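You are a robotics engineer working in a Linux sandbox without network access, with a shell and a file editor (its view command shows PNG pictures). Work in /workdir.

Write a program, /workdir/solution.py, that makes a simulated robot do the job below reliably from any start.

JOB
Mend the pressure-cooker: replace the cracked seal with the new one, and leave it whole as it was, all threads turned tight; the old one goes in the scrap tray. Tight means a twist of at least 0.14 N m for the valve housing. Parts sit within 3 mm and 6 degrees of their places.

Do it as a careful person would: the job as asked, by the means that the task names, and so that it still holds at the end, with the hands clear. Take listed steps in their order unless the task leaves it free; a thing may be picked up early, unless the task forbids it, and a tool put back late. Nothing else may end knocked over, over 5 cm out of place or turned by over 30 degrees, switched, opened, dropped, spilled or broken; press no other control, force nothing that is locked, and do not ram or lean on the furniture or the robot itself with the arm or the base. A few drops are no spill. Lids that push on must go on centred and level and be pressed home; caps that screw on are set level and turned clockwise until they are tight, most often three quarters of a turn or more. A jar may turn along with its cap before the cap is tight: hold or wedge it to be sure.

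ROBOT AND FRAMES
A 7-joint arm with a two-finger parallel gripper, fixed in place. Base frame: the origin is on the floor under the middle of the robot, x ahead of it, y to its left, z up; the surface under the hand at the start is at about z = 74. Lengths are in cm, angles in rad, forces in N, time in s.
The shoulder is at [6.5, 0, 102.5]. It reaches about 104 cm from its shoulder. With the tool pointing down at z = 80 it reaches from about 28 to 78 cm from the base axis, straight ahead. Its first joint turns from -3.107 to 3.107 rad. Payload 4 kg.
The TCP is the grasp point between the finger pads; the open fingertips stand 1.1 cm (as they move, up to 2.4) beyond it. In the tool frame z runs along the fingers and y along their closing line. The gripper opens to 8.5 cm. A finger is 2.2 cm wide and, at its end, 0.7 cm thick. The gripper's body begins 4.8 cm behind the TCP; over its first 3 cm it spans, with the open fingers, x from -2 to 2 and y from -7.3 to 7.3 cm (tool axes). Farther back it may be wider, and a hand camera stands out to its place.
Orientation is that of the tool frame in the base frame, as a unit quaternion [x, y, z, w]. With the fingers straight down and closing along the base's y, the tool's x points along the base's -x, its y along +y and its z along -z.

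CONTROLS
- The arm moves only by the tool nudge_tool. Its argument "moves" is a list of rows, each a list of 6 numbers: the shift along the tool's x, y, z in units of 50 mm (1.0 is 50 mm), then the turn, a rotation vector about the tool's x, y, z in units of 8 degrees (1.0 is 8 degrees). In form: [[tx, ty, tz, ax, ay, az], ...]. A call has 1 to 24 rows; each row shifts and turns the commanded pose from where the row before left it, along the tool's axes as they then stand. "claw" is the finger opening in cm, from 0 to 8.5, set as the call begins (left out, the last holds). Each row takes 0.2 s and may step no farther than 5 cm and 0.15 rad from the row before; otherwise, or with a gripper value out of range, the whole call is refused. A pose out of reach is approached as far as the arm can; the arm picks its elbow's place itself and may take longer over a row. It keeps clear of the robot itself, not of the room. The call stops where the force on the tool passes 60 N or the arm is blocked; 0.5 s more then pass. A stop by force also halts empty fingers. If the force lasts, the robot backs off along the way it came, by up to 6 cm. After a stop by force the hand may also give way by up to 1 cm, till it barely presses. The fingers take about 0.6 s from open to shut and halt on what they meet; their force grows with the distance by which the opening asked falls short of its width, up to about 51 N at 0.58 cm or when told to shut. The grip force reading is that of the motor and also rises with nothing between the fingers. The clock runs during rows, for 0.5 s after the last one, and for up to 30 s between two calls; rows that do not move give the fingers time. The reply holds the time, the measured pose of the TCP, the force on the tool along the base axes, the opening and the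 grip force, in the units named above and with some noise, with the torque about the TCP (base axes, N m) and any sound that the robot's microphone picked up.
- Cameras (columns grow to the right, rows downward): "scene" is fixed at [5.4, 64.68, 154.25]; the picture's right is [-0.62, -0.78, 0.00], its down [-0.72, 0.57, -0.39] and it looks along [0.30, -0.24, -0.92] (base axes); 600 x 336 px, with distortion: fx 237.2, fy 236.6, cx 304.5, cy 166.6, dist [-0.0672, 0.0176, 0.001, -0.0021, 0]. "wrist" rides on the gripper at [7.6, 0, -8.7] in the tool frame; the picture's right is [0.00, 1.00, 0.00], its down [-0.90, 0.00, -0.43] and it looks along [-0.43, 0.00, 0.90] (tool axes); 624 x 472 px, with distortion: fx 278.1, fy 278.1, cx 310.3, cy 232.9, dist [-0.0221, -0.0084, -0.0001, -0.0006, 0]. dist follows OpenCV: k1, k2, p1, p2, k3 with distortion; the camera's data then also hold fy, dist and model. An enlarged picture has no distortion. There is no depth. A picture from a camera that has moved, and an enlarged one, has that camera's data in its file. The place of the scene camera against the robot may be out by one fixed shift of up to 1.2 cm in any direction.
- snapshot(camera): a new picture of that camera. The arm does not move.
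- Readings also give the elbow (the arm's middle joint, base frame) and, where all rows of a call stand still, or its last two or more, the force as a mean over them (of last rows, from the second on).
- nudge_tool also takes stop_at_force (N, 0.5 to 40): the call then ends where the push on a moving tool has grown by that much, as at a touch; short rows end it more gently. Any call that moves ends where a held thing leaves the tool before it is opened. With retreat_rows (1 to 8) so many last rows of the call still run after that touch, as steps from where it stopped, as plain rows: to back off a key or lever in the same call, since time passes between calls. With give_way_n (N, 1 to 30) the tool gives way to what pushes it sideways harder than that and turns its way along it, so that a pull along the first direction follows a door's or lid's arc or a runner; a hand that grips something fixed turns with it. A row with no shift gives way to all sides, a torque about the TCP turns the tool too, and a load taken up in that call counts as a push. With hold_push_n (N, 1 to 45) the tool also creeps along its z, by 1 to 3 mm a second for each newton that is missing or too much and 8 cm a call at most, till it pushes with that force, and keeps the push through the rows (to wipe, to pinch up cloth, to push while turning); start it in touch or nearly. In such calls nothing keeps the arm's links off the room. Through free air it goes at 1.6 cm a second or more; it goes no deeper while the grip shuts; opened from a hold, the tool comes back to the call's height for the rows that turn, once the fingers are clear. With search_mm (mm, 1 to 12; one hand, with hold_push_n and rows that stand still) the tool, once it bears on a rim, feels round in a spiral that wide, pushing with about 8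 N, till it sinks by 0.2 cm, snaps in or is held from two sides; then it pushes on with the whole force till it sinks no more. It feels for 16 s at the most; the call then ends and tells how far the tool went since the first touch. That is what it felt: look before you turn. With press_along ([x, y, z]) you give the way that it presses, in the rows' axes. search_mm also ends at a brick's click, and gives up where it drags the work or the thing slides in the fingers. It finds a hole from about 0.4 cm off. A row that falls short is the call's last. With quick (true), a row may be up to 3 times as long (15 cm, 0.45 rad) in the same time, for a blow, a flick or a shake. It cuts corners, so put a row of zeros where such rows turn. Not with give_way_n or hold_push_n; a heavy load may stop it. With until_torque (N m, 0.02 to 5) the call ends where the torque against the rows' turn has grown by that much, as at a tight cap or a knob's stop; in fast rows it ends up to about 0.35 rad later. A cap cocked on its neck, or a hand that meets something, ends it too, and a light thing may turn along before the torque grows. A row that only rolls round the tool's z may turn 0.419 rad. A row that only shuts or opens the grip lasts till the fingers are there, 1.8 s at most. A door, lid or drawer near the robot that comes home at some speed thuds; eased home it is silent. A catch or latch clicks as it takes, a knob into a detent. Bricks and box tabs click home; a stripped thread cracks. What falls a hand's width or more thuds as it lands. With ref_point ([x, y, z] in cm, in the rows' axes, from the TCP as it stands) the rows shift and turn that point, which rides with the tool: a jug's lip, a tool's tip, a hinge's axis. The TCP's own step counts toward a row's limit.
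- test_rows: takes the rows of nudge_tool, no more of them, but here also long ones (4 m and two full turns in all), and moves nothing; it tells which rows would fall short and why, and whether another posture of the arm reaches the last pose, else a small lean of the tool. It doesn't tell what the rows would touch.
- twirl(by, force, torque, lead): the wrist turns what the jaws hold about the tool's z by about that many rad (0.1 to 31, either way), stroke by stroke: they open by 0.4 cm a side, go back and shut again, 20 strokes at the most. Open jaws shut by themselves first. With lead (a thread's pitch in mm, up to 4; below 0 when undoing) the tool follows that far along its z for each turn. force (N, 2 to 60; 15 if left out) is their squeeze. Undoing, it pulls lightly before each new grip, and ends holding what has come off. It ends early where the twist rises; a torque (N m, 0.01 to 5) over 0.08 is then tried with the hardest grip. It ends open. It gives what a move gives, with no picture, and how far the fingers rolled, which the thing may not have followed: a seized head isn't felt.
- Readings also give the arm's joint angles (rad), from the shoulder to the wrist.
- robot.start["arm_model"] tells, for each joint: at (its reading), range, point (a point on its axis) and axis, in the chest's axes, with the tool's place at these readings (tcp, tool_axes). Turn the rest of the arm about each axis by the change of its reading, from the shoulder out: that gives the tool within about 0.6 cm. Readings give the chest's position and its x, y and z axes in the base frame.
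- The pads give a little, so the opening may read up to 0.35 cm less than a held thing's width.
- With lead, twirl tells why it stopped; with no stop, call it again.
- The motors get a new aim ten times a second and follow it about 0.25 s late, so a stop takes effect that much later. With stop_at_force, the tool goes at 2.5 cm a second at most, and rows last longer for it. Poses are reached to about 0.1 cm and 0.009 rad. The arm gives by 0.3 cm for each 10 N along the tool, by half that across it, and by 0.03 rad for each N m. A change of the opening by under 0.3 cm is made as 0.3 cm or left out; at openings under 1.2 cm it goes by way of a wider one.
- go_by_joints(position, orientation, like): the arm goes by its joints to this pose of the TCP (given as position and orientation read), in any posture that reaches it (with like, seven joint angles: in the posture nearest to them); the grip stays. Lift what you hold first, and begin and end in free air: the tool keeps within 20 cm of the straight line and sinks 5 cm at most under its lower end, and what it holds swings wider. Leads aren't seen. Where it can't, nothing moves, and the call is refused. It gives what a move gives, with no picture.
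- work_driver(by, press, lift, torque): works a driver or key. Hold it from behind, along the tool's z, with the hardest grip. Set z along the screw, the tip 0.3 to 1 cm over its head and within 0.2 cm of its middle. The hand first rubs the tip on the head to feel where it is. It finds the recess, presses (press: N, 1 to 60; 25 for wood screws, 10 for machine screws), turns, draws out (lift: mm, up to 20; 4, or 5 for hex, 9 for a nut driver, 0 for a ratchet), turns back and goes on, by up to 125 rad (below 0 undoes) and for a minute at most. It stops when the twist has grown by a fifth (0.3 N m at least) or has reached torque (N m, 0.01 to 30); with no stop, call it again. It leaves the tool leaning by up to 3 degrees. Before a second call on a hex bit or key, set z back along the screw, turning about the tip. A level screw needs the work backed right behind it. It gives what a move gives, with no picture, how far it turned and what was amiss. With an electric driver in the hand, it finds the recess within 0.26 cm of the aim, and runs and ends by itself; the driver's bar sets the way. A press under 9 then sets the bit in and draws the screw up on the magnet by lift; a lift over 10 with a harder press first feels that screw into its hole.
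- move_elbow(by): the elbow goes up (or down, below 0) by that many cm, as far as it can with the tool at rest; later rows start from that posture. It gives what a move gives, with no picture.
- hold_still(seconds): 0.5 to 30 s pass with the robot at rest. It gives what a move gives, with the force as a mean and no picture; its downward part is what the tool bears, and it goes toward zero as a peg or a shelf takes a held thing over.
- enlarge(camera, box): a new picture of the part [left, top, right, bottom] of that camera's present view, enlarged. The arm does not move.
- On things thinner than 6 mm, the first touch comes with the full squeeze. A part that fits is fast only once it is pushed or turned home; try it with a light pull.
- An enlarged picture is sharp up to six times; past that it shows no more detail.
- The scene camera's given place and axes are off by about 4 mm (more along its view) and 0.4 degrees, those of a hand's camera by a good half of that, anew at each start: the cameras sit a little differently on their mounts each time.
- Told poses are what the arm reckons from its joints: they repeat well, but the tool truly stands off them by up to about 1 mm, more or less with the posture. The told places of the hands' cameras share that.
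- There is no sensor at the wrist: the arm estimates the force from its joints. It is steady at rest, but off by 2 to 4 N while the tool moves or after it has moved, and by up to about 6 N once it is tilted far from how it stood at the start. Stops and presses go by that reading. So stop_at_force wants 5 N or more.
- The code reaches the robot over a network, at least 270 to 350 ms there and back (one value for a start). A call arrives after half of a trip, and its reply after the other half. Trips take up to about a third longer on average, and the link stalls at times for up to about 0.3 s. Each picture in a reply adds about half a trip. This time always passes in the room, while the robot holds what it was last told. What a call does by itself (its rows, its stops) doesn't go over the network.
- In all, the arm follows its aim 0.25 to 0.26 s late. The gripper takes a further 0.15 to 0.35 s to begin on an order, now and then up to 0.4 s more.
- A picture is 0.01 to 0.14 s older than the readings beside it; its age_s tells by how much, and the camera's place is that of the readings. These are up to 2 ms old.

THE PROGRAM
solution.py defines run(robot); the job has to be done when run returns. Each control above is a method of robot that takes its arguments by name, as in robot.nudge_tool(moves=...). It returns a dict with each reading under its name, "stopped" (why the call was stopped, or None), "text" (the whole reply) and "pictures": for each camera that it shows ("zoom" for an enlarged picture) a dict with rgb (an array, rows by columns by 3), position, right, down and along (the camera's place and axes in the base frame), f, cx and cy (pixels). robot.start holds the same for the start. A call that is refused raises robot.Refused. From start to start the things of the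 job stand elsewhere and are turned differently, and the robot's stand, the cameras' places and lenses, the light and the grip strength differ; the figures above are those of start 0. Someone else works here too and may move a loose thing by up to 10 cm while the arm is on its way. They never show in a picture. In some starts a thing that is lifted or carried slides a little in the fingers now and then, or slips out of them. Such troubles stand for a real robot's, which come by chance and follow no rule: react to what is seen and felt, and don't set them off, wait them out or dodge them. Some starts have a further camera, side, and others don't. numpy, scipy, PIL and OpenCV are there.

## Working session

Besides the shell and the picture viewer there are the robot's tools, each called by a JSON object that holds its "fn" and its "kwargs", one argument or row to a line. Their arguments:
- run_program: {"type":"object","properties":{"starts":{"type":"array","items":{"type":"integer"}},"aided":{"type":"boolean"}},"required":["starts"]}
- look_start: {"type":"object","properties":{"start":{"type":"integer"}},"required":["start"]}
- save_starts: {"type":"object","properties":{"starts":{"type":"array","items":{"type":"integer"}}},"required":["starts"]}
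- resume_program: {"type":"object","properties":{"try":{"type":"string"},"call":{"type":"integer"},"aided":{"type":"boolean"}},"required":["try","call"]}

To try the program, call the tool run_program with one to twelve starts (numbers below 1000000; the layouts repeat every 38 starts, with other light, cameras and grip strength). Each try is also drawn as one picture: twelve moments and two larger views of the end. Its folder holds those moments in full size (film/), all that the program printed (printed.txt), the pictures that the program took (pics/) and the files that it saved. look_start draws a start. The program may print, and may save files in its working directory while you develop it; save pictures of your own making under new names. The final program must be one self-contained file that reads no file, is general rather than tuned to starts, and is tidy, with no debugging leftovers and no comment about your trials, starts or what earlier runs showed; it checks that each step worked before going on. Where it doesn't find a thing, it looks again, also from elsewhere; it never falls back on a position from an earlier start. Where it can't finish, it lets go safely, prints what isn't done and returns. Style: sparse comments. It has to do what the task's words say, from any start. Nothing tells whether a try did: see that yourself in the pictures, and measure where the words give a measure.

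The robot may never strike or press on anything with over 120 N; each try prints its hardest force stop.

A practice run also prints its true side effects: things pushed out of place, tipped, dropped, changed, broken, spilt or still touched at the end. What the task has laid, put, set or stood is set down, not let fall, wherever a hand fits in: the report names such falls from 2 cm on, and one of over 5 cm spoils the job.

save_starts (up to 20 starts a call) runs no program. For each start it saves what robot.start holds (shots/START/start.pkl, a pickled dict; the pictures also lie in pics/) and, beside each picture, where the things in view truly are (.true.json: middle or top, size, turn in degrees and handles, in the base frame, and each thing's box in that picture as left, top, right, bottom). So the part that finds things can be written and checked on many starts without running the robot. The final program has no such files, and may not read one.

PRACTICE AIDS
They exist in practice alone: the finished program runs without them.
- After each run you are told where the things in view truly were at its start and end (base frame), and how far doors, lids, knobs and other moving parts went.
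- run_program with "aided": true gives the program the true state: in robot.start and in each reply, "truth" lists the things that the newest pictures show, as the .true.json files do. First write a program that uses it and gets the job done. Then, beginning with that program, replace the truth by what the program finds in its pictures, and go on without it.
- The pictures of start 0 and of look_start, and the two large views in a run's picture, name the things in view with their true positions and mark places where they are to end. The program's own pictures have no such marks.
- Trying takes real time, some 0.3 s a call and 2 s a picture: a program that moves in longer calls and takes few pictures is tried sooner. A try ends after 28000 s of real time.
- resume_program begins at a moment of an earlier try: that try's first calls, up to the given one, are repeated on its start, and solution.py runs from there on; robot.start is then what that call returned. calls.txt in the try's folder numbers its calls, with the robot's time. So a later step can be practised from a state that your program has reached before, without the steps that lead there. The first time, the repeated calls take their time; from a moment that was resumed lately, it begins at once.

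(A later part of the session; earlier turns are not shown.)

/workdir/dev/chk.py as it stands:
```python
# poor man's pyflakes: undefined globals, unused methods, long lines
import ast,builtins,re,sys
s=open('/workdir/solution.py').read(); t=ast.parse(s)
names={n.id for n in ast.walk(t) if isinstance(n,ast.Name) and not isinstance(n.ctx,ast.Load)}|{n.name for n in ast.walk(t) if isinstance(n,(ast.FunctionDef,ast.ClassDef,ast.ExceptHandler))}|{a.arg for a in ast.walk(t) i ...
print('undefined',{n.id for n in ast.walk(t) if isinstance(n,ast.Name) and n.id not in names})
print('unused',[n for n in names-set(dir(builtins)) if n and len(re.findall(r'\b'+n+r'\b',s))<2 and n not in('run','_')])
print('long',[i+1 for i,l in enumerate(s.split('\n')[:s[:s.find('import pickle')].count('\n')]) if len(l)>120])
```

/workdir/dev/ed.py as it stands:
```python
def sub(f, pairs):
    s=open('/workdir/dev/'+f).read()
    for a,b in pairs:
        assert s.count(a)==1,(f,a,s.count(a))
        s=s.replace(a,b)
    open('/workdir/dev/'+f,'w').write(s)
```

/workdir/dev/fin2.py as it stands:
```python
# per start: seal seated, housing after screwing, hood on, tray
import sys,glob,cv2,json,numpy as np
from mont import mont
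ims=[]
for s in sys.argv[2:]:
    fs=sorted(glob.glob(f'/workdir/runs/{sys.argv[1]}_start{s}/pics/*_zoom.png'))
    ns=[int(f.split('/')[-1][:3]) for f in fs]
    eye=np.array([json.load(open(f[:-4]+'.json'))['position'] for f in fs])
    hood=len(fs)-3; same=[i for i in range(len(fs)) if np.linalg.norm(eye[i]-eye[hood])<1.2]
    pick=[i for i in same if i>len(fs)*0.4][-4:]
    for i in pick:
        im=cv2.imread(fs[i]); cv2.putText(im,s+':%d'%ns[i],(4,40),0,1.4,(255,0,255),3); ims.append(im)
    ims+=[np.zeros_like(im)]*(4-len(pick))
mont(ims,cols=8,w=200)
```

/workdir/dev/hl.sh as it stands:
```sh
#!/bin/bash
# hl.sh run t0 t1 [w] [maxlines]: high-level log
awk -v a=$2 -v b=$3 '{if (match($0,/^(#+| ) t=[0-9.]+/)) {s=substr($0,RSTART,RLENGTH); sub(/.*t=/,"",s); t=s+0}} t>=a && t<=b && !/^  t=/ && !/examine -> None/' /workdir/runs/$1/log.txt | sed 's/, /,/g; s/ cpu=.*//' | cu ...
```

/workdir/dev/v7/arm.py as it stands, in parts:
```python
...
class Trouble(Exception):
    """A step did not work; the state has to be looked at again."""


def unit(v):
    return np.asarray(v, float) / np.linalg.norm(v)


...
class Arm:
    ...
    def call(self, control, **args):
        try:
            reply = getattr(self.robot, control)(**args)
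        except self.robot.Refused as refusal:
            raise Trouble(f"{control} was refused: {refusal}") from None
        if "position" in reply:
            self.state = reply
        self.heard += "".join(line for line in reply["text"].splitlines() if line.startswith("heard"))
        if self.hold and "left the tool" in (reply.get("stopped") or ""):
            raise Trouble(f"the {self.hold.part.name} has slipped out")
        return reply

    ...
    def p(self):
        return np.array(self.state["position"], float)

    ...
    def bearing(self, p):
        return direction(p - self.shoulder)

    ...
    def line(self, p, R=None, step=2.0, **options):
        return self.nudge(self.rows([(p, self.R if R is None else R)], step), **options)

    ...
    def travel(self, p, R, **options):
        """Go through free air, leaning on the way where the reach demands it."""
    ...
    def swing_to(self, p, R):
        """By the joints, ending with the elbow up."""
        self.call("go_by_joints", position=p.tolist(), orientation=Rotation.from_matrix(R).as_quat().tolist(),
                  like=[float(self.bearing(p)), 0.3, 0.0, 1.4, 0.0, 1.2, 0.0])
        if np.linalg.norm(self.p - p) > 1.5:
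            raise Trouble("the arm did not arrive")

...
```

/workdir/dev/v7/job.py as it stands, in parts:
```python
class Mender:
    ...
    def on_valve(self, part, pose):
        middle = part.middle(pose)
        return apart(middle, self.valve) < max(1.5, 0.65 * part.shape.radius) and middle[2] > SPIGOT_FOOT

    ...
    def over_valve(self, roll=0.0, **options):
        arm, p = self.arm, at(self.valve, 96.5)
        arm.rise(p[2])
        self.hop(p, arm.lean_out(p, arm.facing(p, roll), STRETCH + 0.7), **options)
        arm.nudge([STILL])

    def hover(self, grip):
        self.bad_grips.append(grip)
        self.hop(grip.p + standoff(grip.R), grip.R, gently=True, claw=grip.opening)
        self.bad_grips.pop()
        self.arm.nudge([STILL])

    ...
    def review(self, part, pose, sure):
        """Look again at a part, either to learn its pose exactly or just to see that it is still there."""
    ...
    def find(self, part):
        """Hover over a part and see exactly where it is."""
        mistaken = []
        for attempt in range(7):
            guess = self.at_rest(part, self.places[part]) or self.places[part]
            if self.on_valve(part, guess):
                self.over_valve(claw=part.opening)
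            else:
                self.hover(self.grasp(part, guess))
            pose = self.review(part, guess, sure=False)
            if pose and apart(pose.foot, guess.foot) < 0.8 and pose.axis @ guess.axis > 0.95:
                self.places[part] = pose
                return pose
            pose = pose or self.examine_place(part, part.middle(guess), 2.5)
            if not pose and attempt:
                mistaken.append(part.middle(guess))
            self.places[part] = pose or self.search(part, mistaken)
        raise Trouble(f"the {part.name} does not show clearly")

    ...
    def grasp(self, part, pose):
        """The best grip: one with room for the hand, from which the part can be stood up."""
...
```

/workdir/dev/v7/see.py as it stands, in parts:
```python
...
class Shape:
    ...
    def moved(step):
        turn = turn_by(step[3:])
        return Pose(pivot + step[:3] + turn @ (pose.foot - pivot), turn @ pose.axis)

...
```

```bash
cd /workdir/dev; ./mk.sh arm.py see.py parts.py eyes.py job.py; ./sm.sh 040 | cut -c1-900
```

```text
040_start100: DROP plunger t=279.5 off 0.5 h 0.4;STOOD 47s;DROP plunger t=349.6 off 0.4 h 1.2;STOOD 30s;DROP plunger t=401.8 off 0.8 h 0.8;t=593.7 search: the plunger is not to be seen;t=816.5 search: the plunger is not to be seen;t=1036.4 search: the plunger is not to be seen;FAILED plunger the plunger is not to be seen;END 1065.7;
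040_start102: t=252.2 put_down: the plunger has slipped out;(drop itself: the plunger has slipped out);STOOD 8s;t=389.6 take: the plunger has slipped out;(drop itself: the plunger has slipped out);STOOD 89s;DROP plunger t=498.7 off 0.8 h 0.9;t=737.8 search: the plunger is not to be seen;t=1019.1 search: the plunger is not to be seen;t=1286.4 search: the plunger is not to be seen;FAILED plunger the plunger is not to be seen;END 1317.0;
040_start103: DROP plunger t=298.7 off 0.2 h 1.3;t=309.6 take: the plunger is not between the fingers;STOOD 60s;DROP plunger t=379.7 off 0.4 h 0.5;STOOD 150s;DROP plunger t=552.0 off 0.8 h 0.7;t=600.8 take: something is in the way of the plunger;STOOD 160s;t=776.8 take: the fingers missed the cracked seal;(drop itself: the fingers missed the cracked seal);STOOD 10s;END 800.9;
040_start105: (drop itself: the plunger has slipped out);STOOD 41s;DROP plunger t=346.2 off 0.7 h 0.3;t=429.1 find: the arm met something;t=439.0 find: the arm met something;t=448.6 find: the arm met something;FAILED plunger the arm met something;END 455.2;
040_start109: DROP plunger t=292.6 off 0.5 h 1.2;t=555.8 search: the plunger is not to be seen;t=867.4 search: the plunger is not to be seen;t=1154.6 search: the plunger is not to be seen;FAILED plunger the plunger is not to be seen;END 1179.4;
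040_start112: DROP plunger t=299.9 off 0.4 h 1.3;STOOD 171s;DROP plunger t=494.4 off 0.9 h 1.4;t=668.0 find: the arm met something;t=678.2 find: the arm met something;t=688.4 find: the arm met something;FAILED plunger the arm met something;END 694.7;
040_start116: DROP plunger t=296.1 off 0.5 h 1.4;t=423.0 take: something is in the way of the plunger;t=440.0 take: something is in the way of the plunger;t=456.8 take: something is in the way of the plunger;FAILED plunger something is in the way of the plunger;END 464.0;
040_start121: DROP plunger t=286.8 off 0.5 h 0.5;STOOD 99s;(drop itself: go_by_joints was refused: it found no way there; nothing moved);t=403.8 put_down: go_by_joints was refused: it found no way there; nothing moved;t=406.0 put_down: go_by_joints was refused: it found no way there; nothing moved;t=408.2 put_down: go_by_joints was refused: it found no way there; nothing moved;FAILED plunger go_by_joints was refused: it found no way there; nothing moved;t=410.4 put_down: go_by_joints was refused: it found no way there; nothing moved;t=414.4 put_down: go_by_joints was refused: it found no way there; nothing moved;t=418.5 put_down: go_by_joints was refused: it found no way there; nothing moved;t=422.6 put_down: go_by_joints was refused: it found no way there; nothing moved;PRINT Stopped: go_by_joints was refused: it found no way there; nothing moved.;END 422.6;
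040_start124: DROP plunger t=283.0 off 0.7 h 1.7;t=413.0 take: something is in the way of the plunger;t=429.2 take: something is in the way of the plunger;t=445.4 take: something is in the way of the plunger;FAILED plunger something is in the way of the plunger;END 452.0;
040_start132: t=259.1 put_down: the plunger has slipped out;t=274.4 take: the plunger is not between the fingers;(drop itself: the plunger is not between the fingers);STOOD 37s;DROP plunger t=335.8 off 0.6 h 1.7;t=391.6 put_down: the plunger has slipped out;t=437.1 put_down: the plunger has slipped out;t=555.5 put_down: the plunger has slipped out;FAILED plunger the plunger has slipped out;END 561.4;
040_start137: DROP plunger t=292.2 off 0.4 h 0.3;STOOD 44s;DROP plunger t=368.7 off 0.7 h 1.0;t=557.1 search: the plunger is not to be seen;t=766.0 search: the plunger is not to be seen;t=973.6 search: the plunger is not to be seen;FAILED plunger the plunger is not to be seen;END 994.9;
040_start139: DROP plunger t=308.3 off 0.6 h 0.8;STOOD 58s;DROP plunger t=387.6 off 0.5 h 1.5;t=659.3 search: the plunger is not to be seen;t=963.6 search: the plunger is not to be seen;t=1202.5 search: the plunger is not to be seen;FAILED plunger the plunger is not to be seen;END 1221.0;
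```

```bash
cd /workdir/dev; cmp ../solution.py v7/solution.py && echo clean; grep -E "^  t=(38[5-9]|39[0-9]|40[0-4])" ../runs/040_start121/log.txt | cut -c1-230 | tail -14; ./hl.sh 040_start121 360 405 130 30
```

```text
clean
  t=388.6 nudge5 {'claw': 3.0, 'stop_at_force': 12} p=[58.29, -13.64, 83.89] F=[2.9, 0.2, -1.5] Tz=0.03 gap=3.04 g=0.0 j=[-0.74, 0.98, -0.98, 1.43, -2.31, -1.18, 2.54]  
  t=389.7 nudge1  p=[58.3, -13.65, 83.93] F=[2.5, -0.1, -1.2] Tz=0.02 gap=3.04 g=0.1 j=[-0.74, 0.98, -0.98, 1.43, -2.31, -1.18, 2.54]  
  t=393.7 nudge12 {'stop_at_force': 12} p=[58.16, -13.53, 78.06] F=[0.3, 0.8, -0.1] Tz=0.01 gap=3.04 g=0.1 j=[-0.73, 1.06, -0.92, 1.48, -2.23, -1.08, 2.48]  
  t=395.9 nudge1 {'claw': 0.0} p=[58.18, -13.66, 78.07] F=[-0.8, 1.2, -0.1] Tz=-0.04 gap=0.67 g=41.7 j=[-0.73, 1.06, -0.92, 1.48, -2.23, -1.07, 2.48]  
  t=397.7 nudge2  p=[58.15, -13.58, 81.13] F=[3.2, 1.0, -1.5] Tz=-0.02 gap=0.67 g=41.3 j=[-0.74, 1.01, -0.96, 1.46, -2.26, -1.12, 2.51]  
  t=401.6 nudge12  p=[58.08, -13.58, 104.97] F=[2.2, 0.2, -0.9] Tz=-0.03 gap=0.67 g=41.1 j=[-0.72, 0.77, -1.1, 1.06, -2.47, -1.65, 2.71]  
  t=401.6 go_by_joints RAISED go_by_joints was refused: it found no way there; nothing moved p=[58.08, -13.58, 104.97] heard=heard: popheard: thud
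  t=403.8 nudge5  p=[58.08, -13.59, 104.96] F=[2.3, 0.2, -1.0] Tz=-0.03 gap=0.67 g=41.3 j=[-0.72, 0.77, -1.1, 1.06, -2.47, -1.65, 2.7]  
  t=403.8 go_by_joints RAISED go_by_joints was refused: it found no way there; nothing moved p=[58.08, -13.59, 104.96] heard=heard: popheard: thud
#   follow -> True slide=[0.0,0.0] foot=[-0.7,0.0,2.56] axis=[0.84,-0.0,-0.54]
# t=369.7 lower 74.00
#   follow -> True slide=[0.0,0.0] foot=[-0.7,0.0,2.56] axis=[0.84,-0.0,-0.54]
#   lower -> 0.03 
# t=376.2 find plunger
#   grasp ->  [58.25,-13.58,78.0] roll=0.00 lean=0.00 w=0.7 ready=1
   fit pic51 n=1 span=1.5 Pose([58.2,-13.58,74.0] tilt 0 s=0.90) d=[-0.05,0.0,0.0]
#   examine -> Pose([58.2,-13.58,74.0] tilt 0 s=0.90) err=[-0.1,0.02,0.05] ttilt=0
#   find -> Pose([58.2,-13.58,74.0] tilt 0 s=0.90) 
#   grasp ->  [58.2,-13.58,78.0] roll=0.00 lean=0.00 w=0.7 ready=1
#   clear_away -> Pose([58.2,-13.58,74.0] tilt 0 s=0.90) 
## STOOD 99s
# t=389.7 take plunger Pose([58.2,-13.58,74.0] tilt 0 s=0.90)
#   grasp ->  [58.2,-13.58,78.0] roll=0.00 lean=0.00 w=0.7 ready=1
   fit pic52 n=1 span=0.6 Pose([58.15,-13.56,74.0] tilt 0 s=0.88) d=[-0.05,0.02,0.0]
#   examine -> Pose([58.15,-13.56,74.0] tilt 0 s=0.88) err=[-0.15,0.04,0.05] ttilt=0
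#   follow -> True slide=[0.0,0.0] foot=[-0.06,0.0,4.07] axis=[0.0,-0.0,-1.0]
## (drop itself: go_by_joints was refused: it found no way there; nothing moved)
# t=401.6 back_off
# t=403.8 clear_away plunger
#   free_spot -> [24.26,-39.52,74.0] 
# t=403.8 put_down [24.26,-39.52,74.0]
## t=403.8 TROUBLE in put_down: go_by_joints was refused: it found no way there; nothing moved
# t=403.8 back_off
```

```bash
cd /workdir/dev; for s in 139:387:470 109:292:370 137:368:430; do IFS=: read a b c <<<"$s"; echo == $a; ./hl.sh 040_start$a $b $c 140 400 | grep -v -E "examine|follow|grasp" | head -34; done
```

```text
== 139
## DROP plunger t=387.6 off 0.5 h 1.5
# t=387.6 back_off
# t=391.4 clear_away plunger
# t=391.4 find plunger
   fit pic51 n=1 span=1.5 Pose([30.43,61.6,87.06] tilt 9 s=0.54) d=[-0.38,0.44,0.08]
   fit pic52 n=102 span=2.5 Pose([30.71,62.46,90.38] tilt 20 s=0.70) d=[0.31,0.88,1.58]
# t=393.9 search plunger []
# t=393.9 survey 1.10 52 114
#   survey -> [<<run_path>.View object at 0x7f8636ab37d,True] 
   fit pic54 n=41 span=2.2 Pose([21.63,54.36,75.42] tilt 106 s=0.28) d=[0.65,2.83,1.42]
   fit pic55 n=102 span=1.0 Pose([30.46,61.22,90.67] tilt 15 s=0.58) d=[0.06,-0.36,1.87]
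   fit pic56 n=41 span=2.2 Pose([47.6,35.64,75.1] tilt 106 s=0.70) d=[-0.46,0.7,1.1]
   fit pic57 n=41 span=1.2 Pose([47.56,35.76,75.28] tilt 106 s=0.59) d=[-1.1,1.79,1.28]
#   search -> Pose([47.56,35.76,75.28] tilt 106 s=0.59) 
   fit pic58 n=1 span=1.5 Pose([47.54,35.77,75.4] tilt 106 s=0.27) d=[0.06,-0.13,0.0]
   fit pic59 n=41 span=2.5 Pose([48.05,34.96,75.62] tilt 118 s=0.44) d=[-0.51,0.8,1.62]
   fit pic60 n=1 span=1.5 Pose([48.36,34.63,75.4] tilt 106 s=0.12) d=[0.13,-0.08,0.0]
   fit pic61 n=41 span=2.5 Pose([47.67,35.57,75.41] tilt 106 s=0.68) d=[0.63,-0.8,1.41]
== 109
## DROP plunger t=292.6 off 0.5 h 1.2
# t=292.6 back_off
# t=296.3 clear_away plunger
# t=296.3 find plunger
   fit pic39 n=1 span=1.5 Pose([50.7,-36.23,86.91] tilt 21 s=0.67) d=[-0.24,0.36,-0.07]
   fit pic40 n=102 span=2.5 Pose([51.8,-37.64,90.45] tilt 19 s=0.69) d=[0.76,-0.62,1.65]
# t=298.8 search plunger []
# t=298.8 survey -0.68 52 114
#   survey -> [<<run_path>.View object at 0x7f3a17a49d9,True] 
   fit pic42 n=41 span=4.0 Pose([69.11,-35.95,74.09] tilt 7 s=0.26) d=[-4.27,-0.54,0.09]
   fit pic43 n=102 span=1.0 Pose([51.13,-36.88,92.55] tilt 2 s=0.80) d=[0.08,0.15,3.75]
   fit pic44 n=41 span=2.338876472962326 Pose([39.02,-41.03,75.6] tilt 115 s=0.24) d=[2.83,-2.47,1.6]
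   fit pic45 n=41 span=2.2 Pose([21.78,-41.42,75.6] tilt 110 s=0.25) d=[1.06,0.62,1.6]
   fit pic46 n=41 span=2.2 Pose([48.27,-8.05,75.5] tilt 106 s=0.23) d=[-0.76,-1.56,1.5]
   fit pic47 n=41 span=4.0 Pose([59.33,-37.47,87.67] tilt 104 s=0.23) d=[1.78,-0.44,1.31]
   fit pic48 n=41 span=4.0 Pose([53.51,-28.67,88.24] tilt 116 s=0.25) d=[-0.78,2.73,1.89]
   fit pic49 n=41 span=4.0 Pose([49.67,-28.29,88.09] tilt 117 s=0.20) d=[1.87,3.11,1.74]
   fit pic50 n=41 span=4.0 Pose([42.96,-39.6,88.23] tilt 116 s=0.24) d=[-1.58,-2.57,1.88]
   fit pic51 n=41 span=4.0 Pose([45.92,-43.96,88.12] tilt 118 s=0.24) d=[-1.88,-1.31,1.77]
   fit pic52 n=41 span=4.0 Pose([51.93,-43.48,88.17] tilt 118 s=0.19) d=[-2.37,-0.83,1.82]
   fit pic53 n=41 span=5.5 Pose([39.91,-55.98,75.82] tilt 101 s=0.34) d=[4.05,5.59,1.42]
   fit pic54 n=41 span=4.0 Pose([19.84,-57.55,73.85] tilt 3 s=0.25) d=[0.08,0.05,-0.15]
   fit pic55 n=41 span=4.0 Pose([61.5,-15.12,75.89] tilt 123 s=0.31) d=[0.26,-1.97,1.89]
   fit pic56 n=41 span=4.0 Pose([26.29,-39.66,73.97] tilt 5 s=0.24) d=[1.18,-0.61,-0.03]
# t=310.2 survey -1.13 52 114
#   survey -> [<<run_path>.View object at 0x7f3a178e089,True] 
   fit pic58 n=41 span=2.2 Pose([42.17,-25.06,75.4] tilt 106 s=0.23) d=[0.43,-0.11,1.4]
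   fit pic59 n=102 span=1.0 Pose([50.81,-37.51,88.9] tilt 23 s=0.39) d=[-0.23,-0.49,0.1]
   fit pic60 n=41 span=4.0 Pose([75.23,-32.73,75.0] tilt 83 s=0.34) d=[-0.8,-1.14,1.0]
   fit pic61 n=41 span=2.2 Pose([2.98,-42.97,73.93] tilt 8 s=0.26) d=[-0.16,0.42,-0.07]
   fit pic62 n=41 span=4.0 Pose([59.69,-37.12,88.03] tilt 114 s=0.30) d=[2.14,-0.09,1.68]
   fit pic63 n=41 span=4.0 Pose([48.39,-30.28,88.1] tilt 115 s=0.28) d=[-5.91,1.12,1.74]
   fit pic64 n=41 span=4.0 Pose([45.39,-30.29,88.05] tilt 104 s=0.29) d=[-2.41,1.11,1.7]
   fit pic65 n=41 span=4.0 Pose([41.61,-34.58,88.05] tilt 113 s=0.17) d=[-2.94,2.45,1.69]
== 137
## DROP plunger t=368.7 off 0.7 h 1.0
# t=368.7 back_off
# t=372.4 clear_away plunger
# t=372.4 find plunger
   fit pic49 n=1 span=1.5 Pose([24.6,64.33,87.16] tilt 13 s=0.52) d=[-0.13,-0.37,0.18]
   fit pic50 n=102 span=2.5 Pose([25.4,65.02,90.34] tilt 20 s=0.72) d=[0.28,0.87,1.54]
# t=374.7 search plunger []
# t=374.7 survey 1.10 52 114
#   survey -> [<<run_path>.View object at 0x7f5bbcdafad,True] 
   fit pic52 n=41 span=2.5643209876543107 Pose([26.41,54.65,75.26] tilt 104 s=0.29) d=[3.0,2.67,1.26]
   fit pic53 n=102 span=1.0 Pose([25.48,63.89,90.32] tilt 20 s=0.56) d=[0.36,-0.26,1.52]
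   fit pic54 n=41 span=2.2 Pose([26.44,81.39,75.35] tilt 105 s=0.28) d=[2.26,-2.37,1.35]
   fit pic55 n=41 span=2.2 Pose([5.56,43.28,74.05] tilt 8 s=0.18) d=[-0.29,0.29,0.05]
   fit pic56 n=41 span=2.2 Pose([46.26,55.48,75.57] tilt 113 s=0.25) d=[-0.64,1.18,1.57]
   fit pic57 n=41 span=2.2 Pose([42.61,24.68,75.53] tilt 109 s=0.23) d=[0.62,0.35,1.53]
   fit pic58 n=41 span=2.2 Pose([65.96,4.8,75.24] tilt 96 s=0.18) d=[2.63,-0.5,1.24]
   fit pic59 n=41 span=4.0 Pose([34.16,59.84,87.92] tilt 114 s=0.26) d=[2.54,-4.31,1.57]
   fit pic60 n=41 span=4.0 Pose([28.53,68.03,87.62] tilt 97 s=0.21) d=[0.16,-1.75,1.27]
   fit pic61 n=41 span=4.0 Pose([17.82,65.0,87.87] tilt 101 s=0.28) d=[-4.05,-4.77,1.52]
   fit pic62 n=41 span=4.0 Pose([17.01,62.33,88.07] tilt 113 s=0.28) d=[-1.6,-1.82,1.71]
   fit pic63 n=41 span=4.0 Pose([19.13,57.39,88.19] tilt 114 s=0.21) d=[-2.74,-1.13,1.84]
   fit pic64 n=41 span=4.0 Pose([32.25,57.69,86.42] tilt 4 s=0.22) d=[3.88,-0.83,0.06]
   fit pic65 n=41 span=5.5 Pose([55.76,48.3,76.08] tilt 112 s=0.28) d=[1.66,-6.62,1.68]
   fit pic66 n=41 span=4.0 Pose([53.38,43.16,73.84] tilt 25 s=0.46) d=[0.46,-0.08,-0.16]
   fit pic67 n=41 span=4.0 Pose([35.73,40.08,74.07] tilt 3 s=0.20) d=[0.51,-0.28,0.07]
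   fit pic68 n=41 span=4.0 Pose([23.17,37.97,73.96] tilt 3 s=0.25) d=[0.06,-0.05,-0.04]
# t=389.6 survey 0.65 52 114
```

```bash
cd /workdir/dev; python3 pv.py 6 270 040_start139:56,57,58,59,61,62 040_start109:41,44,57,58,66,67 040_start137:51,52,54,69,70,71; for s in 105:346:450 112:600:690 116:380:445 124:370:432; do IFS=: read a b c <<<"$s"; echo == $a; ./hl.sh 040_start$a $b $c 140 900 | grep -E "grasp|TROUBLE|search ->|find ->" | head -9; done
```

```text
== 105
#   search -> Pose([87.32,-16.11,75.13] tilt 107 s=0.65) 
#   grasp ->  [87.76,-16.03,76.85] roll=0.37 lean=0.50 w=2.2 ready=0
## t=429.1 TROUBLE in find: the arm met something
#   grasp ->  [87.76,-16.03,76.85] roll=0.37 lean=0.50 w=2.2 ready=0
## t=439.0 TROUBLE in find: the arm met something
#   grasp ->  [87.76,-16.03,76.85] roll=0.37 lean=0.50 w=2.2 ready=0
## t=448.6 TROUBLE in find: the arm met something
== 112
#   search -> Pose([65.36,44.22,75.04] tilt 106 s=0.51) 
#   grasp ->  [65.64,42.34,76.41] roll=-0.43 lean=0.05 w=4.1 ready=0
## t=668.0 TROUBLE in find: the arm met something
#   grasp ->  [65.64,42.34,76.41] roll=-0.43 lean=0.05 w=4.1 ready=0
## t=678.2 TROUBLE in find: the arm met something
#   grasp ->  [65.64,42.34,76.41] roll=-0.43 lean=0.05 w=4.1 ready=0
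## t=688.4 TROUBLE in find: the arm met something
== 116
#   search -> Pose([31.58,-79.11,75.07] tilt 107 s=0.59) 
#   grasp ->  [31.08,-78.47,76.79] roll=0.36 lean=0.40 w=2.2 ready=0
#   find -> Pose([31.56,-79.04,75.4] tilt 106 s=0.63) 
#   grasp ->  [31.01,-78.33,76.79] roll=0.35 lean=0.40 w=2.2 ready=0
## t=423.0 TROUBLE in take: something is in the way of the plunger
#   grasp ->  [31.06,-78.39,76.79] roll=0.35 lean=0.40 w=2.2 ready=0
#   find -> Pose([31.54,-79.02,75.4] tilt 106 s=0.63) 
#   grasp ->  [30.99,-78.31,76.79] roll=0.35 lean=0.40 w=2.2 ready=0
## t=440.0 TROUBLE in take: something is in the way of the plunger
== 124
#   search -> Pose([54.07,-54.67,75.21] tilt 106 s=0.55) 
#   grasp ->  [53.25,-54.6,76.84] roll=0.77 lean=0.05 w=2.2 ready=0
#   find -> Pose([54.02,-54.66,75.4] tilt 106 s=0.66) 
#   grasp ->  [53.12,-54.58,76.84] roll=0.78 lean=0.05 w=2.2 ready=0
## t=413.0 TROUBLE in take: something is in the way of the plunger
#   grasp ->  [53.2,-54.59,76.84] roll=0.78 lean=0.05 w=2.2 ready=0
#   find -> Pose([54.02,-54.62,75.4] tilt 106 s=0.67) 
#   grasp ->  [53.13,-54.54,76.84] roll=0.77 lean=0.05 w=2.2 ready=0
## t=429.2 TROUBLE in take: something is in the way of the plunger
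```

View /workdir/dev/m.png

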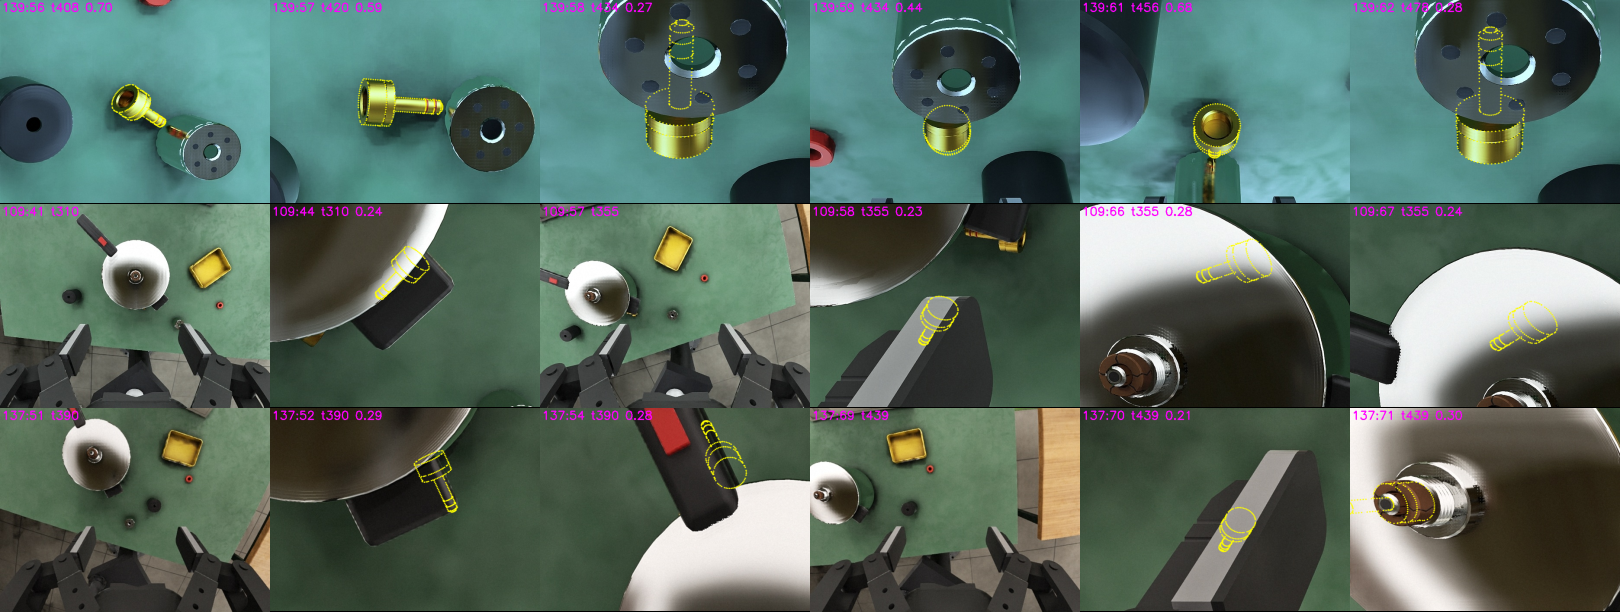

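```bash
cd /workdir/dev; python3 - <<'E'
from ed import sub
sub('arm.py',[('''    """A step did not work; the state has to be looked at again."""
''','''    """A step did not work; the state has to be looked at again."""


class Refusal(Trouble):
    """The robot would not take a call; nothing has moved."""
'''),
('''            raise Trouble(f"{control} was refused: {refusal}") from None''','''            raise Refusal(f"{control} was refused: {refusal}") from None'''),
('''        """By the joints, ending with the elbow up."""
        self.call("go_by_joints", position=p.tolist(), orientation=Rotation.from_matrix(R).as_quat().tolist(),
                  like=[float(self.bearing(p)), 0.3, 0.0, 1.4, 0.0, 1.2, 0.0])
''','''        """By the joints, ending with the elbow up; where there is no such way, in a straight line."""
        try:
            self.call("go_by_joints", position=p.tolist(), orientation=Rotation.from_matrix(R).as_quat().tolist(),
                      like=[float(self.bearing(p)), 0.3, 0.0, 1.4, 0.0, 1.2, 0.0])
        except Refusal:
            self.travel(p, R)
''')])
sub('job.py',[('''            if self.on_valve(part, guess):
                self.over_valve(claw=part.opening)
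            else:
                self.hover(self.grasp(part, guess))
            pose = self.review(part, guess, sure=False)
''','''            grip = None if self.on_valve(part, guess) else self.grasp(part, guess)
            if grip:
                self.hover(grip)
            else:
                self.over_valve(claw=part.opening)
            pose = self.review(part, guess, sure=False)
            if grip and attempt and not pose:
                self.bad_grips.append(grip)    # something may hide the part from this side
''')])
E
./mk.sh arm.py see.py parts.py eyes.py job.py; python3 chk.py; sed -n '/def find(self/,/does not show clearly/p' ../solution.py; mkdir -p v8; cp arm.py see.py parts.py eyes.py job.py ../solution.py v8/; grep -n -E "^\s*#|    # " ../solution.py | wc -l; grep -c "open(\|pickle\|truth" ../solution.py
```

```text
undefined set()
unused []
long []
    def find(self, part):
        """Hover over a part and see exactly where it is."""
        mistaken = []
        for attempt in range(7):
            guess = self.at_rest(part, self.places[part]) or self.places[part]
            grip = None if self.on_valve(part, guess) else self.grasp(part, guess)
            if grip:
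                self.hover(grip)
            else:
                self.over_valve(claw=part.opening)
            pose = self.review(part, guess, sure=False)
            if grip and attempt and not pose:
                self.bad_grips.append(grip)    # something may hide the part from this side
            if pose and apart(pose.foot, guess.foot) < 0.8 and pose.axis @ guess.axis > 0.95:
                self.places[part] = pose
                return pose
            pose = pose or self.examine_place(part, part.middle(guess), 2.5)
            if not pose and attempt:
                mistaken.append(part.middle(guess))
            self.places[part] = pose or self.search(part, mistaken)
        raise Trouble(f"the {part.name} does not show clearly")
37
0
```

{"fn": "run_program", "kwargs": {
  "starts": [137,139,146,147,148,149,150,151,152,153,154,155]
}}

```text
start 137: the program ran to its end; ended at 629 s after 347 calls; force stops 0; side effects: none; picture: runs/041_start137/film.png
truly, at the start (base frame, cm): pressure cooker middle [25.4, 69.3, 81.7], turned 88.0 degrees; new seal middle [52.9, 43.2, 74.4], turned 110.0 degrees; steam hood middle [25.2, 64.3, 89.2], turned 88.0 degrees; cooker scrap top [54.2, 54.9, 74.4], turned -42.0 degrees
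truly, at the end (base frame, cm): pressure cooker middle [25.7, 68.9, 81.7], turned 85.0 degrees; valve plunger middle [25.3, 63.9, 91.1], turned 83.0 degrees; steam hood middle [25.3, 63.9, 89.2], turned 92.0 degrees; cracked seal middle [54.3, 55.0, 74.8], turned 62.0 degrees; cooker scrap top [54.2, 54.9, 74.4], turned -42.0 degrees; scrap tray middle [54.2, 54.9, 75.3], turned -42.0 degrees; leaflet middle [60.6, 83.5, 87.3], turned -48.0 degrees

start 139: the program ran to its end; ended at 667 s after 357 calls; force stops 0; side effects: none; picture: runs/041_start139/film.png
truly, at the start (base frame, cm): pressure cooker middle [32.5, 66.4, 81.7], turned 64.0 degrees; new seal middle [52.8, 41.7, 74.4], turned -158.0 degrees; valve plunger middle [30.3, 61.9, 91.1], turned 64.0 degrees; steam hood middle [30.3, 61.9, 89.2], turned 64.0 degrees; cooker scrap top [61.9, 54.9, 74.4], turned -65.0 degrees
truly, at the end (base frame, cm): pressure cooker middle [32.4, 66.0, 81.7], turned 65.0 degrees; valve plunger middle [30.3, 61.6, 91.1], turned 109.0 degrees; steam hood middle [30.3, 61.5, 89.2], turned 64.0 degrees; cracked seal middle [62.0, 55.0, 74.8], turned 44.0 degrees; cooker scrap top [62.0, 55.0, 74.4], turned -65.0 degrees; scrap tray middle [62.0, 55.0, 75.3], turned -65.0 degrees

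start 146: the program ran to its end; ended at 638 s after 353 calls; force stops 0; side effects: none; picture: runs/041_start146/film.png
truly, at the start (base frame, cm): pressure cooker middle [29.2, 67.2, 81.7], turned 120.0 degrees; new seal middle [38.5, 39.6, 74.4], turned 156.0 degrees; steam hood middle [31.7, 62.9, 89.2], turned 120.0 degrees; cooker scrap top [51.3, 42.4, 74.4], turned -50.0 degrees; scrap tray middle [51.3, 42.4, 75.3], turned -50.0 degrees
truly, at the end (base frame, cm): pressure cooker middle [29.2, 67.0, 81.7], turned 121.0 degrees; new seal middle [31.8, 62.7, 88.6], turned 148.0 degrees; steam hood middle [31.7, 62.7, 89.2], turned 119.0 degrees; cracked seal middle [51.3, 42.4, 74.8], turned 96.0 degrees; cooker scrap top [51.3, 42.4, 74.4], turned -50.0 degrees; scrap tray middle [51.3, 42.4, 75.3], turned -50.0 degrees; leaflet middle [64.4, 72.1, 87.3], turned -47.0 degrees

start 147: the program ran to its end; ended at 617 s after 346 calls; force stops 0; side effects: none; picture: runs/041_start147/film.png
truly, at the start (base frame, cm): pressure cooker middle [56.1, -36.7, 81.7], turned 5.0 degrees; new seal middle [19.6, -57.6, 74.4], turned 150.0 degrees; valve plunger middle [51.2, -37.1, 91.1], turned 5.0 degrees; steam hood middle [51.2, -37.1, 89.2], turned 5.0 degrees; cooker scrap top [35.3, -61.8, 74.4], turned -93.0 degrees
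truly, at the end (base frame, cm): pressure cooker middle [56.1, -37.1, 81.7], turned -2.0 degrees; valve plunger middle [51.1, -36.8, 91.1], turned -3.0 degrees; steam hood middle [51.1, -36.9, 89.2], turned 6.0 degrees; cracked seal middle [35.6, -61.8, 74.8], turned -21.0 degrees; cooker scrap top [35.3, -61.8, 74.4], turned -93.0 degrees; scrap tray middle [35.3, -61.8, 75.3], turned -93.0 degrees

start 148: the program ran to its end; ended at 662 s after 350 calls; force stops 0; side effects: none; picture: runs/041_start148/film.png
truly, at the start (base frame, cm): pressure cooker middle [44.5, -45.2, 81.7], turned 39.0 degrees; new seal middle [15.7, -67.5, 74.4], turned 121.0 degrees; valve plunger middle [40.6, -48.3, 91.1], turned 39.0 degrees; steam hood middle [40.6, -48.3, 89.2], turned 39.0 degrees; cooker scrap top [25.1, -63.9, 74.4], turned 137.0 degrees; scrap tray middle [25.1, -63.9, 75.3], turned 137.0 degrees
truly, at the end (base frame, cm): pressure cooker middle [44.7, -45.0, 81.7], turned 36.0 degrees; valve plunger middle [40.7, -47.9, 91.1], turned 36.0 degrees; steam hood middle [40.6, -48.0, 89.2], turned 40.0 degrees; cracked seal middle [25.1, -63.9, 74.8], turned 19.0 degrees; cooker scrap top [25.1, -63.9, 74.4], turned 137.0 degrees; scrap tray middle [25.1, -63.9, 75.3], turned 137.0 degrees; leaflet middle [58.5, -68.8, 87.3], turned -138.0 degrees

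start 149: the program ran to its end; ended at 664 s after 355 calls; force stops 0; side effects: none; picture: runs/041_start149/film.png
truly, at the start (base frame, cm): pressure cooker middle [38.8, 59.0, 81.7], turned 113.0 degrees; new seal middle [54.6, 27.1, 74.4], turned -167.0 degrees; valve plunger middle [40.7, 54.4, 91.1], turned 113.0 degrees; steam hood middle [40.7, 54.4, 89.2], turned 113.0 degrees; cooker scrap top [62.9, 37.3, 74.4], turned -48.0 degrees
truly, at the end (base frame, cm): pressure cooker middle [38.8, 58.7, 81.7], turned 112.0 degrees; new seal middle [40.7, 54.1, 88.6], turned -139.0 degrees; valve plunger middle [40.7, 54.2, 91.1], turned 113.0 degrees; steam hood middle [40.7, 54.1, 89.2], turned 112.0 degrees; cracked seal middle [63.1, 37.4, 74.8], turned 88.0 degrees; cooker scrap top [62.9, 37.3, 74.4], turned -48.0 degrees; scrap tray middle [62.9, 37.3, 75.3], turned -48.0 degrees; leaflet middle [78.2, 64.2, 87.3], turned -37.0 degrees

start 150: the program ran to its end; ended at 766 s after 401 calls; force stops 0; side effects: none; picture: runs/041_start150/film.png
truly, at the start (base frame, cm): pressure cooker middle [58.6, 42.3, 81.7], turned 46.0 degrees; new seal middle [59.8, 1.7, 74.4], turned -103.0 degrees; steam hood middle [55.1, 38.7, 89.2], turned 46.0 degrees; cooker scrap top [73.9, 3.2, 74.4], turned 17.0 degrees
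truly, at the end (base frame, cm): pressure cooker middle [58.5, 41.7, 81.7], turned 40.0 degrees; valve plunger middle [54.7, 38.6, 91.1], turned 40.0 degrees; steam hood middle [54.7, 38.6, 89.2], turned 41.0 degrees; cracked seal middle [73.8, 3.5, 74.8], turned 9.0 degrees; cooker scrap top [73.9, 3.2, 74.4], turned 17.0 degrees; scrap tray middle [73.9, 3.2, 75.3], turned 17.0 degrees; leaflet middle [96.0, 32.2, 87.3], turned -98.0 degrees
Trying again: the housing has slipped out.

start 151: the program ran to its end; ended at 683 s after 374 calls; force stops 0; side effects: none; picture: runs/041_start151/film.png
truly, at the start (base frame, cm): pressure cooker middle [69.6, 12.8, 81.7], turned 76.0 degrees; new seal middle [70.4, -14.1, 74.4], turned 72.0 degrees; valve plunger middle [68.4, 8.0, 91.1], turned 76.0 degrees; steam hood middle [68.4, 8.0, 89.2], turned 76.0 degrees; cooker scrap top [66.1, -27.6, 74.4], turned 15.0 degrees; scrap tray middle [66.1, -27.6, 75.3], turned 15.0 degrees
truly, at the end (base frame, cm): pressure cooker middle [69.5, 12.8, 81.7], turned 76.0 degrees; valve plunger middle [68.2, 7.9, 91.1], turned 80.0 degrees; steam hood middle [68.2, 7.9, 89.2], turned 79.0 degrees; cracked seal middle [66.2, -27.7, 74.8], turned 45.0 degrees; cooker scrap top [66.1, -27.6, 74.4], turned 15.0 degrees; scrap tray middle [66.1, -27.6, 75.3], turned 15.0 degrees
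Trying again: the new seal is not between the fingers.

start 152: the program ran to its end; ended at 710 s after 368 calls; force stops 0; side effects: none; picture: runs/041_start152/film.png
truly, at the start (base frame, cm): pressure cooker middle [25.6, 52.1, 81.7], turned 109.0 degrees; new seal middle [51.8, 37.3, 74.4], turned 127.0 degrees; valve plunger middle [27.3, 47.4, 91.1], turned 109.0 degrees; steam hood middle [27.3, 47.4, 89.2], turned 109.0 degrees; cooker scrap top [61.9, 42.1, 74.4], turned -57.0 degrees
truly, at the end (base frame, cm): pressure cooker middle [25.5, 51.9, 81.7], turned 109.0 degrees; steam hood middle [27.2, 47.2, 89.2], turned 109.0 degrees; cracked seal middle [61.9, 42.4, 74.8], turned 79.0 degrees; cooker scrap top [61.9, 42.2, 74.4], turned -57.0 degrees; scrap tray middle [61.9, 42.2, 75.3], turned -57.0 degrees; leaflet middle [66.4, 68.2, 87.3], turned -35.0 degrees

start 153: the program ran to its end; ended at 850 s after 453 calls; force stops 0; side effects: none; picture: runs/041_start153/film.png
truly, at the start (base frame, cm): pressure cooker middle [43.0, 59.3, 81.7], turned 131.0 degrees; new seal middle [41.0, 37.0, 74.4], turned -92.0 degrees; valve plunger middle [46.3, 55.5, 91.1], turned 131.0 degrees; steam hood middle [46.3, 55.5, 89.2], turned 131.0 degrees; cooker scrap top [62.4, 32.3, 74.4], turned -61.0 degrees
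truly, at the end (base frame, cm): pressure cooker middle [43.3, 59.3, 81.7], turned 126.0 degrees; valve plunger middle [46.2, 55.3, 91.1], turned 126.0 degrees; steam hood middle [46.2, 55.3, 89.2], turned 131.0 degrees; cracked seal middle [62.4, 32.4, 74.8], turned 103.0 degrees; cooker scrap top [62.4, 32.3, 74.4], turned -61.0 degrees; scrap tray middle [62.4, 32.3, 75.3], turned -61.0 degrees
Trying again: the new seal has shifted in the fingers.
Trying again: the housing has slipped out.

start 154: the program ran to its end; ended at 636 s after 354 calls; force stops 0; side effects: none; picture: runs/041_start154/film.png
truly, at the start (base frame, cm): pressure cooker middle [31.7, -64.6, 81.7], turned -30.0 degrees; new seal middle [4.5, -57.8, 74.4], turned 94.0 degrees; steam hood middle [27.4, -62.1, 89.2], turned -30.0 degrees; cooker scrap top [-1.4, -80.8, 74.4], turned -152.0 degrees
truly, at the end (base frame, cm): pressure cooker middle [31.3, -65.2, 81.7], turned -39.0 degrees; steam hood middle [27.4, -62.0, 89.2], turned -30.0 degrees; cracked seal middle [-1.3, -80.9, 74.8], turned -57.0 degrees; cooker scrap top [-1.4, -80.8, 74.4], turned -152.0 degrees; scrap tray middle [-1.4, -80.8, 75.3], turned -152.0 degrees; leaflet middle [19.0, -104.4, 87.3], turned -169.0 degrees

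start 155: the program ran to its end; ended at 649 s after 356 calls; force stops 0; side effects: none; picture: runs/041_start155/film.png
truly, at the start (base frame, cm): pressure cooker middle [30.3, 63.1, 81.7], turned 116.0 degrees; new seal middle [54.9, 29.3, 74.4], turned 6.0 degrees; steam hood middle [32.5, 58.6, 89.2], turned 116.0 degrees; cooker scrap top [59.0, 40.4, 74.4], turned -34.0 degrees
truly, at the end (base frame, cm): pressure cooker middle [30.2, 63.0, 81.7], turned 116.0 degrees; new seal middle [32.3, 58.6, 88.6], turned 41.0 degrees; valve plunger middle [32.4, 58.6, 91.1], turned 117.0 degrees; steam hood middle [32.4, 58.6, 89.2], turned 116.0 degrees; cracked seal middle [59.0, 40.5, 74.8], turned 87.0 degrees; cooker scrap top [59.0, 40.4, 74.4], turned -34.0 degrees; scrap tray middle [59.0, 40.4, 75.3], turned -34.0 degrees; leaflet middle [68.8, 73.8, 87.3], turned -32.0 degrees
```

```bash
cd /workdir/dev; cmp ../solution.py ../runs/041_start155/solution.py && echo same-as-run; python3 chk.py; python3 fin2.py 041 137 139 146 147 148 149 150 151 152 153 154 155; grep -n -o -E "#.*" ../solution.py | cut -c1-130
```

```text
same-as-run
undefined set()
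unused []
long []
12:# comfortable shoulder-to-wrist distance
13:# least such distance
14:# bearing beyond which a raised arm comes near the camera mast
15:# how far the hand can lean close above the table
259:# tests for points inside things that stand in the way
381:# lying, it mirrors the room in stripes
388:# foreshortened edges get fewer points
460:# A pose that shows few edges fits easily, so what counts is how much edge is explained.
464:# ready: fit for going straight onto the valve
483:# height of its foot when fitted
484:# where it is gripped when it stands
485:# fingertips beyond the waist, and at least above the foot
487:# how far its axis can slope when it lies
569:# the housing's whole turn, and the wrist's
571:# carried things stay above the valve
572:# and here above everything
573:# least score of a true fit
574:# the tray's hue
593:# in the tool frame
595:# its true place less the told one
596:# The grey gripper body at the picture's lower edge gives the white balance.
644:# how far above the table it last came to bear
769:# what is seated on the valve
770:# where the parts were last
772:# how far the housing has been turned back
819:# The work place
874:# Turning a part over takes the whole range of lean, which the arm has at only one distance.
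880:# Moving about
926:# Looking
957:# A fixed camera tells about free room only if it is close and has a clear view.
1034:# its mirror finish blurs the fit
1101:# something may hide the part from this side
1150:# Taking and putting
1170:# Pulling upward far out takes more than the shoulder has, unless the hand leans outward.
1288:# Bearing equally high at two spots, it has slid down unseen and does stand on the table.
1323:# The valve
1345:# Turned back from the very end of its thread, it would take the cooker along.
1380:# The arm gives way outward under load; pressing a little inward makes up for it.
1431:# The plunger only rests on its seat, so a mishap may have knocked it off.
```

View /workdir/dev/m.png

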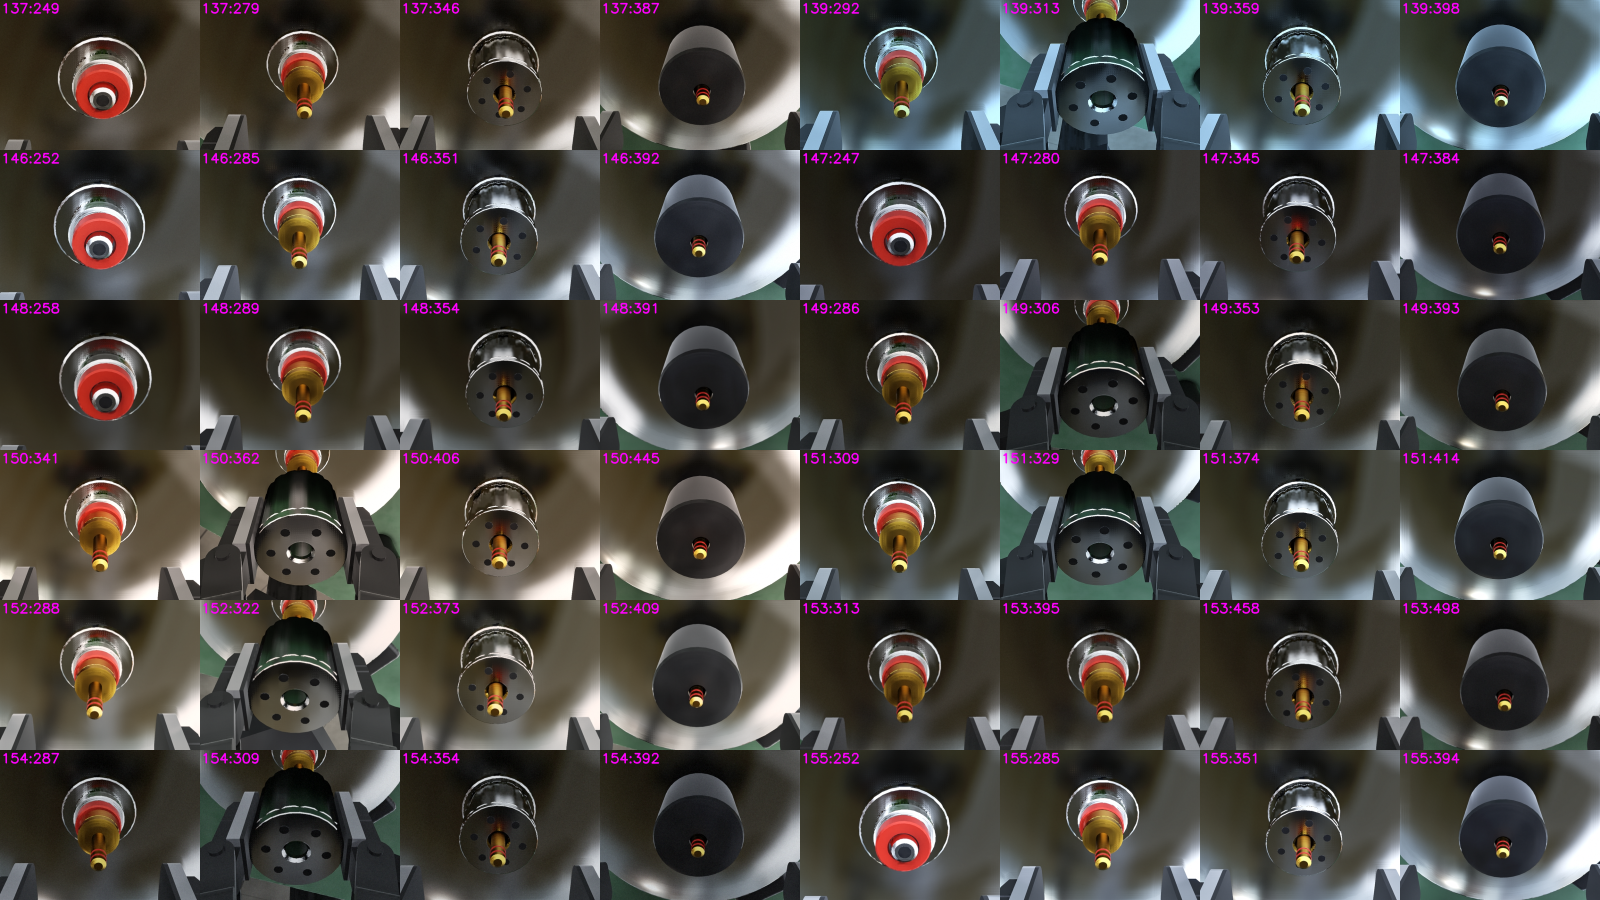

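```bash
cd /workdir && python3 -m py_compile solution.py && wc -l solution.py && md5sum solution.py && find runs/041 -maxdepth 2 -name 'solution*.py' | head -3 | xargs -r md5sum; ls runs | tail -3; grep -nE "open\(|truth|imwrite|pickle|np\.load" solution.py | head
```

```text
1461 solution.py
0fc8aa5b2ee6a36f260043453b4768b0  solution.py
041_start153
041_start154
041_start155find: ‘runs/041’: No such file or directory
```

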